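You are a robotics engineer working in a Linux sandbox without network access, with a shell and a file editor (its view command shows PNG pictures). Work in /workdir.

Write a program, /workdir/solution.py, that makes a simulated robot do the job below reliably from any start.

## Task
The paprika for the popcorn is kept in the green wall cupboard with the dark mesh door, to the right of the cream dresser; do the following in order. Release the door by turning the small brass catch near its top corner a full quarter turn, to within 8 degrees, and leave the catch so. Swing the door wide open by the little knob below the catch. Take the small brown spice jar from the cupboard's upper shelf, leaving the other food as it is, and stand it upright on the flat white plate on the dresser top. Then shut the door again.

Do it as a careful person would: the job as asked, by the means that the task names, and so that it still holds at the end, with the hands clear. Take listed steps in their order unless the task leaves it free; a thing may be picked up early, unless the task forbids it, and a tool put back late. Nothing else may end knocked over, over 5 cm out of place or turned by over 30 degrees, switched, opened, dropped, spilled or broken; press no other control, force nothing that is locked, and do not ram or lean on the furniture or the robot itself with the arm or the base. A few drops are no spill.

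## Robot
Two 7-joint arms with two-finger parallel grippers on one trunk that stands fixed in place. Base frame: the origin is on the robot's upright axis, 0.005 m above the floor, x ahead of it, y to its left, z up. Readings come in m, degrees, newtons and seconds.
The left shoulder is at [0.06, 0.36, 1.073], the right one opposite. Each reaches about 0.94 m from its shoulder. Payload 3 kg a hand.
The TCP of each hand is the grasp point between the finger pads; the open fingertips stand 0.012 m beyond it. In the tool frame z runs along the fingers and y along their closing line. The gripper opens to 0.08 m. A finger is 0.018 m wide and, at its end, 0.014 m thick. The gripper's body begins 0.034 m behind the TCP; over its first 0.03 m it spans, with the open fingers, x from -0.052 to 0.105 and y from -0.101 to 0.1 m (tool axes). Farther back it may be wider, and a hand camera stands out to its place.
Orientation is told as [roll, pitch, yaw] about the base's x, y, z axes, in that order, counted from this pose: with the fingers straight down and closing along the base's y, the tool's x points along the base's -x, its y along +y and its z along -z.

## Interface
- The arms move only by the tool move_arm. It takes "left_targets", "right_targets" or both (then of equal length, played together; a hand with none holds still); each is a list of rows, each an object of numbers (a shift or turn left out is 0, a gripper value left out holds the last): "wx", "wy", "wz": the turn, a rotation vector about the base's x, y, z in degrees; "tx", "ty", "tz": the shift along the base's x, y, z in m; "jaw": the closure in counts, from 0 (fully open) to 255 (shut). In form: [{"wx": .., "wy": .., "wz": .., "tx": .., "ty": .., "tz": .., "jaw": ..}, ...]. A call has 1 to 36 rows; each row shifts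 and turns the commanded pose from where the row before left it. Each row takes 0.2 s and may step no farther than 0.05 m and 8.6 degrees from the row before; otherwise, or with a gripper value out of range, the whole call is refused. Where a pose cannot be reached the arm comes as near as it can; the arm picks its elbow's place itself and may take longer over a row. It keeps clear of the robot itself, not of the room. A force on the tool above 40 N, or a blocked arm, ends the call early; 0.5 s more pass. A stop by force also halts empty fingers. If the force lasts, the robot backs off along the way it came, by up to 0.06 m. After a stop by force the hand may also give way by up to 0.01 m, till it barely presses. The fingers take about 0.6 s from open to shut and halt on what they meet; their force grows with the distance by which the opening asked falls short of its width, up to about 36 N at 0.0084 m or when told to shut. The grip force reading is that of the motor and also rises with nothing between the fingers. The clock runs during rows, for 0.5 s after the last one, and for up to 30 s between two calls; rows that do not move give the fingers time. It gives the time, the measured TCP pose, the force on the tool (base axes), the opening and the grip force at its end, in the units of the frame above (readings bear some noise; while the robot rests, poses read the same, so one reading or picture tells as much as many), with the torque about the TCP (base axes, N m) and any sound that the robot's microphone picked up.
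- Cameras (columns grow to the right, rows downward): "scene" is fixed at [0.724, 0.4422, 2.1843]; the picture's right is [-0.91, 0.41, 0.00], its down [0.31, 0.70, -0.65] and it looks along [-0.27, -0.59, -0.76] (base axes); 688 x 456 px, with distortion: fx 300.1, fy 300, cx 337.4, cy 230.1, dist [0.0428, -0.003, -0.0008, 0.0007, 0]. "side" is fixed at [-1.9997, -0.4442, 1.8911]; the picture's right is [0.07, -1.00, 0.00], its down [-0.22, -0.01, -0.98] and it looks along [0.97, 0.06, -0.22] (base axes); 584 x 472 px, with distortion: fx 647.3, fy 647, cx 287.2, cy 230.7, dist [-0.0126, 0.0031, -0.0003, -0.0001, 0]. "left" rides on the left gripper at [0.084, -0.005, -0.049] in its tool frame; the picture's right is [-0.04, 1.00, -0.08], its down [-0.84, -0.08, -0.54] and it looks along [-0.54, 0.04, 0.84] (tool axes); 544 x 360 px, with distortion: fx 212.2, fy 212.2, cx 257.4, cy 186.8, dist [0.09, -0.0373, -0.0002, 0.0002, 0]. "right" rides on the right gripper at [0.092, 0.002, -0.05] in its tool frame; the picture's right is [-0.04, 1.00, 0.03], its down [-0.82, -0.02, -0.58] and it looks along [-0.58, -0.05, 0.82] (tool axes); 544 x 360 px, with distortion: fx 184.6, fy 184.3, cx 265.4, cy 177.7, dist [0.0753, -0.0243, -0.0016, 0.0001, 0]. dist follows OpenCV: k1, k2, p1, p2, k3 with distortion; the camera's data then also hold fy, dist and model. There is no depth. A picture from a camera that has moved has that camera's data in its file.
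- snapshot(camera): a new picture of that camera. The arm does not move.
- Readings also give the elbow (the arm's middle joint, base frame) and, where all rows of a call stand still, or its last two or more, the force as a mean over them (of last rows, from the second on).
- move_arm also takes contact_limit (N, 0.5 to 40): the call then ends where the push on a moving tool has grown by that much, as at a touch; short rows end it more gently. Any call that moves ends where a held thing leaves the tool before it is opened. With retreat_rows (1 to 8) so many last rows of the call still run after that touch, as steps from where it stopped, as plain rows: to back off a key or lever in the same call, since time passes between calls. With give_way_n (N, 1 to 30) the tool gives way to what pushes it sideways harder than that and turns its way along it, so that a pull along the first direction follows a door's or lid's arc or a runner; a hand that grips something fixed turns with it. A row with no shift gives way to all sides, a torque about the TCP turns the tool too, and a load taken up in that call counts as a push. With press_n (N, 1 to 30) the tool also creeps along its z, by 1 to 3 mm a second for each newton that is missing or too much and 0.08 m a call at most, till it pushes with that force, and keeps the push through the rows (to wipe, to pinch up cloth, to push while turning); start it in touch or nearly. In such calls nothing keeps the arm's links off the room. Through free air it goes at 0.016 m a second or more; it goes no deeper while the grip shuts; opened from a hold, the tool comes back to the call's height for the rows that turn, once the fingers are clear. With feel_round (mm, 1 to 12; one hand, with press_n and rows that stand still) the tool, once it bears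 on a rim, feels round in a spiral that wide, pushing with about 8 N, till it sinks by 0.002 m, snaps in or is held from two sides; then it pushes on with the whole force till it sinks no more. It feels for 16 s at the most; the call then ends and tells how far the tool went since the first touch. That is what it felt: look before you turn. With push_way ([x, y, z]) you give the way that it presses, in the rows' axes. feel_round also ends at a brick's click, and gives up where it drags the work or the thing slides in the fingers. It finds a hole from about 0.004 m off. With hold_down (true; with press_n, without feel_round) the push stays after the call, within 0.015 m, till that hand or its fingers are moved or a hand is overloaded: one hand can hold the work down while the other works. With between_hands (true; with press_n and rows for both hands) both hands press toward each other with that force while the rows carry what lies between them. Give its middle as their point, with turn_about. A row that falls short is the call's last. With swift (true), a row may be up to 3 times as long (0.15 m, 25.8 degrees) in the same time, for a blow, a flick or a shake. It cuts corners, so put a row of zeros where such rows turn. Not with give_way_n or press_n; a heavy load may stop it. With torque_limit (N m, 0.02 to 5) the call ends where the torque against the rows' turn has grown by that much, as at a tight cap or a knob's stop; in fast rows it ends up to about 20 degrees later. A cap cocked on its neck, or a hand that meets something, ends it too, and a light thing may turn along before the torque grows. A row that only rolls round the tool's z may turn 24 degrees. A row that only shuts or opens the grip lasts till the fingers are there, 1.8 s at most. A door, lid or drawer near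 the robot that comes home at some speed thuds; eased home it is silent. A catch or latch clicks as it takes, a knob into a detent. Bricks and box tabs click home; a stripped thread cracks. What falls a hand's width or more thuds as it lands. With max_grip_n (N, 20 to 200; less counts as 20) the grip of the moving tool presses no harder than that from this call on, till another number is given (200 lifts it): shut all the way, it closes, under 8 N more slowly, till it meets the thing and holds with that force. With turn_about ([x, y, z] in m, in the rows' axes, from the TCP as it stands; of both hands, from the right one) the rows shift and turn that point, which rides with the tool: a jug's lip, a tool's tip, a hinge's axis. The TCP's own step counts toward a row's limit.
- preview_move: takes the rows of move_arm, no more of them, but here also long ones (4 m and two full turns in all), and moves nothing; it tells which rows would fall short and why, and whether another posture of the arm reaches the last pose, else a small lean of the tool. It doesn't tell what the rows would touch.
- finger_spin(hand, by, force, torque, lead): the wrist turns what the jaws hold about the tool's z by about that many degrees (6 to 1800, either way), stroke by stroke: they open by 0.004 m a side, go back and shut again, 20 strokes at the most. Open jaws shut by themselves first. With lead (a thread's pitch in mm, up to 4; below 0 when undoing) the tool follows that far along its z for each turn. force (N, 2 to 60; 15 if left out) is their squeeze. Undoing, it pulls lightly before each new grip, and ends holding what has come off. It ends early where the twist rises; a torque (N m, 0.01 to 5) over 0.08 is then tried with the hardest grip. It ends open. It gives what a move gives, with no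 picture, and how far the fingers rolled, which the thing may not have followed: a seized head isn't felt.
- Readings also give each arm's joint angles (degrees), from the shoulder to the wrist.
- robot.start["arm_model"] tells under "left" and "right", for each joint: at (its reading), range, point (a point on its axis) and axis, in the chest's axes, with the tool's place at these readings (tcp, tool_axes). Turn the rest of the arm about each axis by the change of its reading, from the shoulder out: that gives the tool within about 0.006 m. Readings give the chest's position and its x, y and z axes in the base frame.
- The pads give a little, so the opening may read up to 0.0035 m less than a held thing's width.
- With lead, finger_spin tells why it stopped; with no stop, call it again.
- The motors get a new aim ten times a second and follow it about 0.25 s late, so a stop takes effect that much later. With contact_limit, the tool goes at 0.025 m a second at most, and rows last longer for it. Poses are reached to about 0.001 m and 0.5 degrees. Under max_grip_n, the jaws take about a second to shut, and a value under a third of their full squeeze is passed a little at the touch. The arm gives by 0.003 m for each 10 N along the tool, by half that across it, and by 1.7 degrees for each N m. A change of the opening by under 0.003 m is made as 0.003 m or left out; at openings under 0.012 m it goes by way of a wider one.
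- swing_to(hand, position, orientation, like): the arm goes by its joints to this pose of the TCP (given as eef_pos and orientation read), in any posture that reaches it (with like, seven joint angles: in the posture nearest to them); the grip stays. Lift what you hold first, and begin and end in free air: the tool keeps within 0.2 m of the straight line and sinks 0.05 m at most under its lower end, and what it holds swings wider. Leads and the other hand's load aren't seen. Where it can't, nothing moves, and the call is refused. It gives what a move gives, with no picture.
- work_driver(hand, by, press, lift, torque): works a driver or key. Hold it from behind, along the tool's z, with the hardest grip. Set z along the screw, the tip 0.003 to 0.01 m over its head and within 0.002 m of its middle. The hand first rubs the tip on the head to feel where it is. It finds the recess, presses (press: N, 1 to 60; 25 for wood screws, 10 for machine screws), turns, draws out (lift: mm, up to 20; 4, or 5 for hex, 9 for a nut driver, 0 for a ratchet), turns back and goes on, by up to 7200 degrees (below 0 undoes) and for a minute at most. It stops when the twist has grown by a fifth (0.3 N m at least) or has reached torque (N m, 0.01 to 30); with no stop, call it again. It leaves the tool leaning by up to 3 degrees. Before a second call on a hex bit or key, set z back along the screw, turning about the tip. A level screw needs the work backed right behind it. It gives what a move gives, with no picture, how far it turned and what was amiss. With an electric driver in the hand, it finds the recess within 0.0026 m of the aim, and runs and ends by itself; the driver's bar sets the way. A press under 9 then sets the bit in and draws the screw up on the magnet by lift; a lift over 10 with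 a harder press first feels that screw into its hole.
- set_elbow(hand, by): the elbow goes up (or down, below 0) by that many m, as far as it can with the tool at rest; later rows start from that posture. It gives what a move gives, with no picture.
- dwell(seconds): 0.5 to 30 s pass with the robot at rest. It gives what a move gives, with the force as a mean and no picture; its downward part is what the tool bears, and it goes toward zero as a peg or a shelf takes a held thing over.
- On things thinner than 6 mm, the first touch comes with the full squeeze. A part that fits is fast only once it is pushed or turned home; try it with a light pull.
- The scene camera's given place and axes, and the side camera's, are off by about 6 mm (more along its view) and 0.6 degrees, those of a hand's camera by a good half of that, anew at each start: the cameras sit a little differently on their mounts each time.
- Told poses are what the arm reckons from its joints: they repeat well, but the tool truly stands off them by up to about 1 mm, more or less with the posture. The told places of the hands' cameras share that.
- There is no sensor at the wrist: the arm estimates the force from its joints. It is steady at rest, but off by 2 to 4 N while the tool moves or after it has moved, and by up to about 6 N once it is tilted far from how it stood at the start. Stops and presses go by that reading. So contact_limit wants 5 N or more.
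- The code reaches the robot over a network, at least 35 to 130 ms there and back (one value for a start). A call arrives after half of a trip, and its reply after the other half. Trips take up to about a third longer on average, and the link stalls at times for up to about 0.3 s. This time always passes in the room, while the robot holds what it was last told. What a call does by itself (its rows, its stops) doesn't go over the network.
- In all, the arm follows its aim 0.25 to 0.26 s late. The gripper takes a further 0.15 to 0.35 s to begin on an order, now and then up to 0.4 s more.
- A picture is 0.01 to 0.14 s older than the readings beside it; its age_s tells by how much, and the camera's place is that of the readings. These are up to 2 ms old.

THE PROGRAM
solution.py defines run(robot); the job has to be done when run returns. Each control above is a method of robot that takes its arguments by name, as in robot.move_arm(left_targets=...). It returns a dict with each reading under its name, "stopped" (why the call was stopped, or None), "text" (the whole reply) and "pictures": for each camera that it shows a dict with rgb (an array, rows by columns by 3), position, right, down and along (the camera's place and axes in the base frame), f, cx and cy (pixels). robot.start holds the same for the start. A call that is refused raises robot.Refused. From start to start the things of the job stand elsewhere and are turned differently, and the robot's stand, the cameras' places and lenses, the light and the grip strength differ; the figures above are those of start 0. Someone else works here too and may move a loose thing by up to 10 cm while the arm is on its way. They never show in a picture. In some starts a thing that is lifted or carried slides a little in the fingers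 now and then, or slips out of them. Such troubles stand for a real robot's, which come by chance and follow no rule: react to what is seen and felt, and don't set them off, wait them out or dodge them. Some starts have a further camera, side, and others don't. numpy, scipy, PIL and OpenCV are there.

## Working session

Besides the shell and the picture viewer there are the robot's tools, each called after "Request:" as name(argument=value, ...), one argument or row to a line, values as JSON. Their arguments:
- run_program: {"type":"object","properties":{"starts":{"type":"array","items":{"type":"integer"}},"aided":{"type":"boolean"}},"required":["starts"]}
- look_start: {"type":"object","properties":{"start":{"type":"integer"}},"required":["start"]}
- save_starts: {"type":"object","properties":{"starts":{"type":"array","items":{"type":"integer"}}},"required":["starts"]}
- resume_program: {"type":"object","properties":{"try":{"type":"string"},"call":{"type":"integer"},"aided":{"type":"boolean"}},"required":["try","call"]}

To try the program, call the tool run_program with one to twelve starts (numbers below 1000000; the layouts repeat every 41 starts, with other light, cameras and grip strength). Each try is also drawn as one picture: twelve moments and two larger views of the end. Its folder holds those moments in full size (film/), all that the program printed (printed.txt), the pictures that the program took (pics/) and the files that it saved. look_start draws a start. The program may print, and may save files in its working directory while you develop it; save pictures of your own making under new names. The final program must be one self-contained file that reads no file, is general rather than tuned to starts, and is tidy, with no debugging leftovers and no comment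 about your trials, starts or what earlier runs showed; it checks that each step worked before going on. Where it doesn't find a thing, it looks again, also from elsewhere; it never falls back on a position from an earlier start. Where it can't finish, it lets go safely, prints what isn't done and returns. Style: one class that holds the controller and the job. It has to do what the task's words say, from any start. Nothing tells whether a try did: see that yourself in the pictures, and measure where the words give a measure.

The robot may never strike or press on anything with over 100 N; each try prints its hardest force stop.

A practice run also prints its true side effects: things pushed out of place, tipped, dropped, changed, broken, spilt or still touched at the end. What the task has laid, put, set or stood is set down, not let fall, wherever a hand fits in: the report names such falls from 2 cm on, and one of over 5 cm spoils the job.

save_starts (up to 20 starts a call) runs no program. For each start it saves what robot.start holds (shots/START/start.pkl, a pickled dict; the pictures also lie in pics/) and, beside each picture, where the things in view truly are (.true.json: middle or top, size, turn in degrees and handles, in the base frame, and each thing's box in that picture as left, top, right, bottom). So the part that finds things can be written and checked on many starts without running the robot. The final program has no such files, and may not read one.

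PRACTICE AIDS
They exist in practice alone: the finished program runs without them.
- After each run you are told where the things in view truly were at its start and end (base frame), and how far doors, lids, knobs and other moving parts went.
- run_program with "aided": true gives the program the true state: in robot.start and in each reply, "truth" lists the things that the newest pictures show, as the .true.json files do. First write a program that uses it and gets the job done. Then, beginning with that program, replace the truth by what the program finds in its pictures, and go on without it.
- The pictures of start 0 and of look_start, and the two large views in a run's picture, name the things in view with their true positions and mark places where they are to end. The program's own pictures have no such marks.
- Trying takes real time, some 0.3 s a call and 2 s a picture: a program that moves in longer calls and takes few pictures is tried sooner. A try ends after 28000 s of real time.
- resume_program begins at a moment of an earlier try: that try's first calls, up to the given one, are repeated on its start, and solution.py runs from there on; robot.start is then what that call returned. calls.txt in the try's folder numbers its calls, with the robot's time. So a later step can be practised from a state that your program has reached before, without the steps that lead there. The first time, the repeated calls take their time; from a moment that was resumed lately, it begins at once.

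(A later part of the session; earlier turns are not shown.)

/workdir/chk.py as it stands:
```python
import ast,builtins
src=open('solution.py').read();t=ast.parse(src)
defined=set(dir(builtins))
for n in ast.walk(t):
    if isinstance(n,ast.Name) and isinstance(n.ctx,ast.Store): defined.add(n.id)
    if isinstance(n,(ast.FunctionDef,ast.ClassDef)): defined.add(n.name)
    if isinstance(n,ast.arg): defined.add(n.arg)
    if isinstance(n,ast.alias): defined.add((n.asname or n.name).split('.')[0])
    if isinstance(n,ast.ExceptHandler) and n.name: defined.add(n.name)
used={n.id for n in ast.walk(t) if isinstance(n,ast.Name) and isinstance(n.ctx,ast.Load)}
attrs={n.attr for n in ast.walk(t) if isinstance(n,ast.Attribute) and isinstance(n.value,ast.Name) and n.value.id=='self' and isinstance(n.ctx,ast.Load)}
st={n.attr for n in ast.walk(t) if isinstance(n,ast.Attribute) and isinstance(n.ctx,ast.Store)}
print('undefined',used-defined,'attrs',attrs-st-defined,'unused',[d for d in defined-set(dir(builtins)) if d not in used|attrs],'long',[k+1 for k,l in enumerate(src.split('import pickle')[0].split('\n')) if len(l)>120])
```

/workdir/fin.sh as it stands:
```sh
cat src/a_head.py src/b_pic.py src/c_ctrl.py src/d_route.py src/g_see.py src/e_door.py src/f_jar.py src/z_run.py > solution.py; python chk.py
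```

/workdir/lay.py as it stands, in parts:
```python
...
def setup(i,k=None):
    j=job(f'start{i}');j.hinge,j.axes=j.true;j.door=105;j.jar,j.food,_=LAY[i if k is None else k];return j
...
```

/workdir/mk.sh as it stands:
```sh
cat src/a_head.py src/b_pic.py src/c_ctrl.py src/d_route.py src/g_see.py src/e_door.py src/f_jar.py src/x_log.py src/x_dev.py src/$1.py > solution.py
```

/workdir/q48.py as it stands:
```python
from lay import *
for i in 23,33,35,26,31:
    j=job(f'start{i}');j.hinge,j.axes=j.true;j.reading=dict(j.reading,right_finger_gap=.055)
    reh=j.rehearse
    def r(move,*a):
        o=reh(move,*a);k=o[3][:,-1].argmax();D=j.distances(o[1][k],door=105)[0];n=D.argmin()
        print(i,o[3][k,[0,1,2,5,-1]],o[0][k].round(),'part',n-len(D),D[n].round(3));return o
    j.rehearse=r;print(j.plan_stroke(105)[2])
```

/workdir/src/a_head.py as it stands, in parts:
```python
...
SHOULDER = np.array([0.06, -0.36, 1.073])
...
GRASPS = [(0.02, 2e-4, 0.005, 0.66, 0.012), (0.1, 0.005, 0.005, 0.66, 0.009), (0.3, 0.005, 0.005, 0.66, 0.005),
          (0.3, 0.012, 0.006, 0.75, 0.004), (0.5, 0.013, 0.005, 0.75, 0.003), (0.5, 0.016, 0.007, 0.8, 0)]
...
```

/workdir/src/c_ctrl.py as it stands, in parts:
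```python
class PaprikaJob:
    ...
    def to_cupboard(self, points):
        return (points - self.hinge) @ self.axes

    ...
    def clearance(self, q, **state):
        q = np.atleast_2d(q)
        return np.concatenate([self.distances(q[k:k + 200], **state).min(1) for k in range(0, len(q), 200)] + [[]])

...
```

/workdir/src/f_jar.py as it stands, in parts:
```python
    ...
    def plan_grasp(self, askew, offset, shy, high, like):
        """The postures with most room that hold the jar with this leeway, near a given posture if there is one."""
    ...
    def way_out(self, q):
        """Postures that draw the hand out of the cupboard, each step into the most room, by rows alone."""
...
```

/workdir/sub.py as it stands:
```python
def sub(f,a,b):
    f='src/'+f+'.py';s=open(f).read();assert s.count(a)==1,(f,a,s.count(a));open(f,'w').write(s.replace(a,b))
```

```bash
cd /workdir && export OMP_NUM_THREADS=1 OPENBLAS_NUM_THREADS=1 && cp -r src src_v4 && python - <<'E'
from sub import sub
sub('e_door','((1, 0.025), (0.96, 0.02),','((1, 0.02), (0.96, 0.02),')
sub('a_head','(0.5, 0.016, 0.007, 0.8, 0)]','''(0.5, 0.016, 0.007, 0.8, 0.003)]
LEAST_ROOM = 0.001                                           # with less in the model, the real arm may touch''')
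sub('f_jar','''        best, most = None, -0.001
''','''        best, most = None, LEAST_ROOM
''')
sub('f_jar','''                if self.clearance(q)[0] > most + 0.001:
                    way = self.way_out(q)[::-1]
                    if self.clearance(way).min() > most + 0.001:
                        best, most = way, self.clearance(way).min()
                if most > enough:
                    return best
        raise RuntimeError("the arm can't reach the jar without touching the cupboard")
''','''                if self.clearance(q)[0] > most + 0.0005:
                    way = self.way_out(q)[::-1]
                    if self.clearance(way).min() > most + 0.0005:
                        best, most = way, self.clearance(way).min()
                if most > enough:
                    return best
        if best is None:
            raise RuntimeError("the arm can't reach the jar without touching the cupboard")
        return best
''')
sub('f_jar','''            needed = min(0.002, room[first:end].min() - 0.002)
''','''            planned = room[first:end].min()
            needed = min(np.clip(planned - 0.002, LEAST_ROOM, 0.002), planned - 0.0005)
''')
E
sh fin.sh; cat > q50.py <<'E'
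from lay import *
for i in map(int,sys.argv[1:]):
    j=setup(i);print(i,j.jar,j.to_cupboard(SHOULDER))
    for d in 90,105:
        j.door=d;*lee,en=GRASPS[-1]
        print(d,[(j.clearance(q)[0].round(4).item(),np.degrees(q).round().tolist()) for q in j.plan_grasp(*lee,None)[:2]])
E
python q50.py 3 9 > o1.txt & python q50.py 13; python q48.py; wait; cat o1.txt; sh mk.sh x_t6
```

```text
undefined set() attrs set() unused ['_', 'run', '__init__'] long []
13 [ 0.055 -0.174  0.022  0.081] [-0.267  0.463 -0.134]
90 [(-0.0117, [147.0, -94.0, 12.0, 63.0, 95.0, 76.0, -130.0]), (-0.0142, [-24.0, 92.0, -155.0, 66.0, 82.0, 66.0, -130.0])]
105 [(-0.0045, [-2.0, 66.0, -112.0, 64.0, 14.0, 49.0, -152.0]), (-0.0054, [-3.0, 67.0, -112.0, 63.0, 15.0, 50.0, -127.0])]
23 [0.033 0.028 0.023 0.023 0.023] [-153.   40.   32.] part -15 0.033
105.0
33 [0.032 0.032 0.024 0.024 0.024] [-171.   40.   36.] part -15 0.032
105.0
35 [0.031 0.031 0.023 0.023 0.023] [-179.   41.   37.] part -15 0.031
105.0
26 [0.036 0.036 0.036 0.036 0.033] [-180.   29.   -6.] part -20 0.036
105.0
31 [0.034 0.034 0.032 0.032 0.032] [-174.   33.   14.] part -15 0.034
105.0
3 [ 0.153 -0.25   0.021  0.078] [-0.24   0.473 -0.125]
90 [(-0.0292, [-80.0, 58.0, 103.0, 32.0, -110.0, 63.0, -156.0]), (-0.0293, [-78.0, 46.0, 63.0, 32.0, -71.0, 54.0, -154.0])]
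105 [(-0.0325, [-84.0, 49.0, 71.0, 36.0, -64.0, 48.0, -147.0]), (-0.0312, [153.0, -69.0, 61.0, 51.0, 117.0, 59.0, -188.0])]
9 [ 0.15  -0.244  0.019  0.072] [-0.255  0.431 -0.118]
90 [(-0.0288, [-74.0, 52.0, 95.0, 38.0, -107.0, 74.0, -140.0]), (-0.0288, [-74.0, 53.0, 96.0, 38.0, -108.0, 74.0, -141.0])]
105 [(-0.0111, [-12.0, 72.0, -126.0, 62.0, 98.0, 64.0, -163.0]), (-0.0129, [-12.0, 72.0, -125.0, 62.0, 111.0, 64.0, -187.0])]
```

Request:
run_program(
  starts=[39,76,74],
  aided=true,
)

```text
start 39: the program ran to its end; ended at 219 s after 87 calls; force stops 0; side effects: none; picture: runs/072_start39/film.png
truly, at the start (base frame, m): meat safe catch middle [0.655, -0.781, 1.494], turned to -0.0 degrees (shut 0.0, open 90.0); meat safe door middle [0.459, -0.798, 1.414], turned to 0.0 degrees (shut 0.0, open 105.0); spice jar middle [0.306, -0.937, 1.462], turned 46.0 degrees; enamel plate middle [0.698, 0.096, 0.864], turned -1.0 degrees; cheese wheel middle [0.351, -0.905, 1.248], turned 137.0 degrees; grater crank middle [0.728, 0.476, 0.942], turned to 0.0 degrees (shut 0.0, open 360.0); sandwich press lid middle [-0.067, -0.77, 0.937], turned to -0.0 degrees (shut 0.0, open 100.0)
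truly, at the end (base frame, m): meat safe catch middle [0.67, -0.782, 1.509], turned to 90.0 degrees (shut 0.0, open 90.0); meat safe door middle [0.459, -0.798, 1.414], turned to -0.0 degrees (shut 0.0, open 105.0); spice jar middle [0.306, -0.937, 1.462], turned 46.0 degrees; enamel plate middle [0.698, 0.096, 0.864], turned -1.0 degrees; dry salami middle [0.536, -0.877, 1.444], turned -162.0 degrees; ham sandwich middle [0.571, -0.916, 1.227]; dry salami middle [0.546, -0.978, 1.444], turned 179.0 degrees; grater crank middle [0.728, 0.476, 0.942], turned to 0.0 degrees (shut 0.0, open 360.0); napkin ring drawer middle [0.959, -0.526, 1.31], slid to 0.0 (shut 0.0, open 0.122); tea ball drawer middle [0.957, -0.638, 1.31], slid to 0.0 (shut 0.0, open 0.122); cheese wheel middle [0.351, -0.905, 1.248], turned 137.0 degrees
truly, parts that move: meat safe catch turns from 0 (shut) to 90 (open) degrees: -0 at the start, -0 to 90 on the way, 90 at the end; meat safe door turns from 0 (shut) to 105 (open) degrees: 0 at the start, 0 to 105 on the way, -0 at the end; grater crank turns from 0 (shut) to 360 (open) degrees: 0 at the start, 0 to 0 on the way, 0 at the end; sandwich press lid turns from 0 (shut) to 100 (open) degrees: -0 at the start, -0 to -0 on the way, -0 at the end; tea ball drawer slides from 0 (shut) to 122 (open) mm: 0 at the start, 0 to 0 on the way, 0 at the end; napkin ring drawer slides from 0 (shut) to 122 (open) mm: 0 at the start, 0 to 0 on the way, 0 at the end; calendar weekday dial turns from 0 (shut) to 270 (open) degrees: 84 at the start, 84 to 84 on the way, 84 at the end; calendar month dial turns from 0 (shut) to 308 (open) degrees: 291.1 at the start, 291.1 to 291.1 on the way, 291.1 at the end

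start 76: the program ran to its end; ended at 435 s after 176 calls; force stops 0; side effects: none; picture: runs/072_start76/film.png
truly, at the start (base frame, m): meat safe catch middle [0.598, -0.795, 1.491], turned to -0.0 degrees (shut 0.0, open 90.0); meat safe door middle [0.402, -0.804, 1.411], turned to 0.0 degrees (shut 0.0, open 105.0); spice jar middle [0.256, -0.866, 1.461], turned 68.0 degrees; enamel plate middle [0.636, 0.028, 0.861], turned -84.0 degrees; cheese wheel middle [0.304, -0.987, 1.242], turned -153.0 degrees; grater crank middle [0.716, 0.458, 0.939], turned to 0.0 degrees (shut 0.0, open 360.0); dry salami middle [0.497, -0.865, 1.44], turned 157.0 degrees; lard pot middle [0.973, 0.488, 1.429], turned -93.0 degrees; lard pot lid middle [0.973, 0.488, 1.444], turned -93.0 degrees
truly, at the end (base frame, m): meat safe catch middle [0.614, -0.796, 1.507], turned to 90.0 degrees (shut 0.0, open 90.0); meat safe door middle [0.402, -0.804, 1.411], turned to -0.0 degrees (shut 0.0, open 105.0); spice jar middle [0.637, 0.031, 0.897], turned 174.0 degrees; enamel plate middle [0.636, 0.028, 0.861], turned -84.0 degrees; dry salami middle [0.497, -0.865, 1.44], turned 157.0 degrees; dry salami middle [0.489, -0.954, 1.44], turned 171.0 degrees; grater crank middle [0.716, 0.458, 0.939], turned to 0.0 degrees (shut 0.0, open 360.0); ham sandwich middle [0.509, -0.927, 1.224]; napkin ring drawer middle [0.912, -0.551, 1.307], slid to 0.0 (shut 0.0, open 0.122); tea ball drawer middle [0.905, -0.663, 1.307], slid to 0.0 (shut 0.0, open 0.122); lard pot middle [0.973, 0.488, 1.429], turned -93.0 degrees; lard pot lid middle [0.973, 0.488, 1.444], turned -93.0 degrees
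truly, parts that move: meat safe catch turns from 0 (shut) to 90 (open) degrees: -0 at the start, -0 to 90 on the way, 90 at the end; meat safe door turns from 0 (shut) to 105 (open) degrees: 0 at the start, 0 to 105 on the way, -0 at the end; grater crank turns from 0 (shut) to 360 (open) degrees: 0 at the start, 0 to 0 on the way, 0 at the end; dial scale pan slides from 0 (shut) to 30 (open) mm: 0 at the start, 0 to 0 on the way, 0 at the end; tea ball drawer slides from 0 (shut) to 122 (open) mm: 0 at the start, 0 to 0 on the way, 0 at the end; napkin ring drawer slides from 0 (shut) to 122 (open) mm: 0 at the start, 0 to 0 on the way, 0 at the end; calendar weekday dial turns from 0 (shut) to 270 (open) degrees: 114.1 at the start, 114.1 to 114.1 on the way, 114.1 at the end; calendar month dial turns from 0 (shut) to 308 (open) degrees: 145.8 at the start, 145.8 to 145.8 on the way, 145.8 at the end

start 74: the program ran to its end; ended at 294 s after 134 calls; force stops 0; side effects: none; picture: runs/072_start74/film.png
truly, at the start (base frame, m): meat safe catch middle [0.525, -0.835, 1.49], turned to -0.0 degrees (shut 0.0, open 90.0); meat safe door middle [0.328, -0.834, 1.41], turned to 0.0 degrees (shut 0.0, open 105.0); spice jar middle [0.427, -0.883, 1.456], turned 43.0 degrees; enamel plate middle [0.646, 0.035, 0.86], turned -6.0 degrees; cheese wheel middle [0.26, -1.021, 1.245], turned 169.0 degrees; grater crank middle [0.71, 0.41, 0.938], turned to 0.0 degrees (shut 0.0, open 360.0); lard pot middle [0.967, 0.426, 1.428], turned -96.0 degrees; ham sandwich middle [0.428, -0.962, 1.223]; lard pot lid middle [0.967, 0.426, 1.443], turned -96.0 degrees; dry salami middle [0.43, -0.952, 1.439], turned 167.0 degrees
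truly, at the end (base frame, m): meat safe catch middle [0.54, -0.837, 1.506], turned to 90.0 degrees (shut 0.0, open 90.0); meat safe door middle [0.328, -0.834, 1.41], turned to -0.0 degrees (shut 0.0, open 105.0); spice jar middle [0.643, 0.037, 0.892], turned 101.0 degrees; enamel plate middle [0.646, 0.035, 0.86], turned -6.0 degrees; dry salami middle [0.43, -0.952, 1.439], turned 167.0 degrees; grater crank middle [0.71, 0.41, 0.938], turned to 0.0 degrees (shut 0.0, open 360.0); ham sandwich middle [0.428, -0.962, 1.223]; lard pot middle [0.967, 0.426, 1.428], turned -96.0 degrees; dry salami middle [0.397, -1.021, 1.439], turned 173.0 degrees; lard pot lid middle [0.967, 0.426, 1.443], turned -96.0 degrees; napkin ring drawer middle [0.851, -0.608, 1.306], slid to 0.0 (shut 0.0, open 0.122); tea ball drawer middle [0.838, -0.72, 1.306], slid to 0.0 (shut 0.0, open 0.122)
truly, parts that move: meat safe catch turns from 0 (shut) to 90 (open) degrees: -0 at the start, -0 to 90 on the way, 90 at the end; meat safe door turns from 0 (shut) to 105 (open) degrees: 0 at the start, 0 to 105 on the way, -0 at the end; grater crank turns from 0 (shut) to 360 (open) degrees: 0 at the start, 0 to 0 on the way, 0 at the end; dial scale pan slides from 0 (shut) to 30 (open) mm: 0 at the start, 0 to 0 on the way, 0 at the end; egg cup drawer slides from 0 (shut) to 122 (open) mm: 0 at the start, 0 to 0 on the way, 0 at the end; napkin ring drawer slides from 0 (shut) to 122 (open) mm: 0 at the start, 0 to 0 on the way, 0 at the end; toothpick drawer slides from 0 (shut) to 122 (open) mm: 0 at the start, 0 to 0 on the way, 0 at the end; tea ball drawer slides from 0 (shut) to 122 (open) mm: 0 at the start, 0 to 0 on the way, 0 at the end
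```

```bash
cd /workdir && ls runs | tail -8 && grep -h "leant\|Not done" runs/072*/printed.txt; cat fin.sh; wc -l src/*.py; ls
```

```text
068_start79
068_start80
069_start76
070_start76
071_start80
072_start39
072_start74
072_start76
Not done: stand the jar on the plate (the arm can't reach the jar without touching the cupboard).
cat src/a_head.py src/b_pic.py src/c_ctrl.py src/d_route.py src/g_see.py src/e_door.py src/f_jar.py src/z_run.py > solution.py; python chk.py
  237 src/a_head.py
  135 src/b_pic.py
  238 src/c_ctrl.py
  160 src/d_route.py
  138 src/e_door.py
  311 src/f_jar.py
  280 src/g_see.py
   21 src/x_dev.py
   23 src/x_log.py
   17 src/x_t1.py
   15 src/x_t10.py
   14 src/x_t11.py
    2 src/x_t12.py
   30 src/x_t2.py
   10 src/x_t3.py
   22 src/x_t4.py
   31 src/x_t5.py
    2 src/x_t6.py
   21 src/x_t7.py
   15 src/x_t8.py
    7 src/x_t9.py
    4 src/z_run.py
 1733 total
arm.py
chk.py
col.py
ct.py
ct2.py
dev.py
dr.py
dr2.py
drift.pkl
e1.py
elb.npy
elb2.npy
fake.py
fin.sh
final_v1.py
final_v2.py
final_v3.py
final_v4.py
hl.sh
kin.py
lay.pkl
lay.py
mk.sh
mont.py
nr.py
o1.txt
o2.txt
off.py
p1.py
p2.py
p3.py
p4.py
p5.py
p6.py
p7.py
p8.py
p9.py
pics
pr.sh
pv.py
q1.py
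q10.py
q11.py
q12.py
q13.py
q14.py
q15.py
q16.py
q17.py
q18.py
q19.py
q2.py
q20.py
q21.py
q22.py
q23.py
q24.py
q25.py
q26.py
q27.py
q28.py
q29.py
q3.py
q30.py
q31.py
q32.py
q33.py
q34.py
q35.py
q36.py
q37.py
q38.py
q39.py
q4.py
q40.py
q41.py
q42.py
q43.py
q44.py
q45.py
q46.py
q47.py
q48.py
q49.py
q5.py
q50.py
q6.py
q7.py
q8.py
q9.py
room.py
runs
shots
sm.sh
sn.py
solution.py
src
src_bak8
src_bak9
src_v4
st1.py
st2.py
st3.py
st4.py
st5.py
st6.py
st7.py
start0
stub.py
sub.py
t1.py
t2.py
tab.py
tab2.py
v
xbase.py
```

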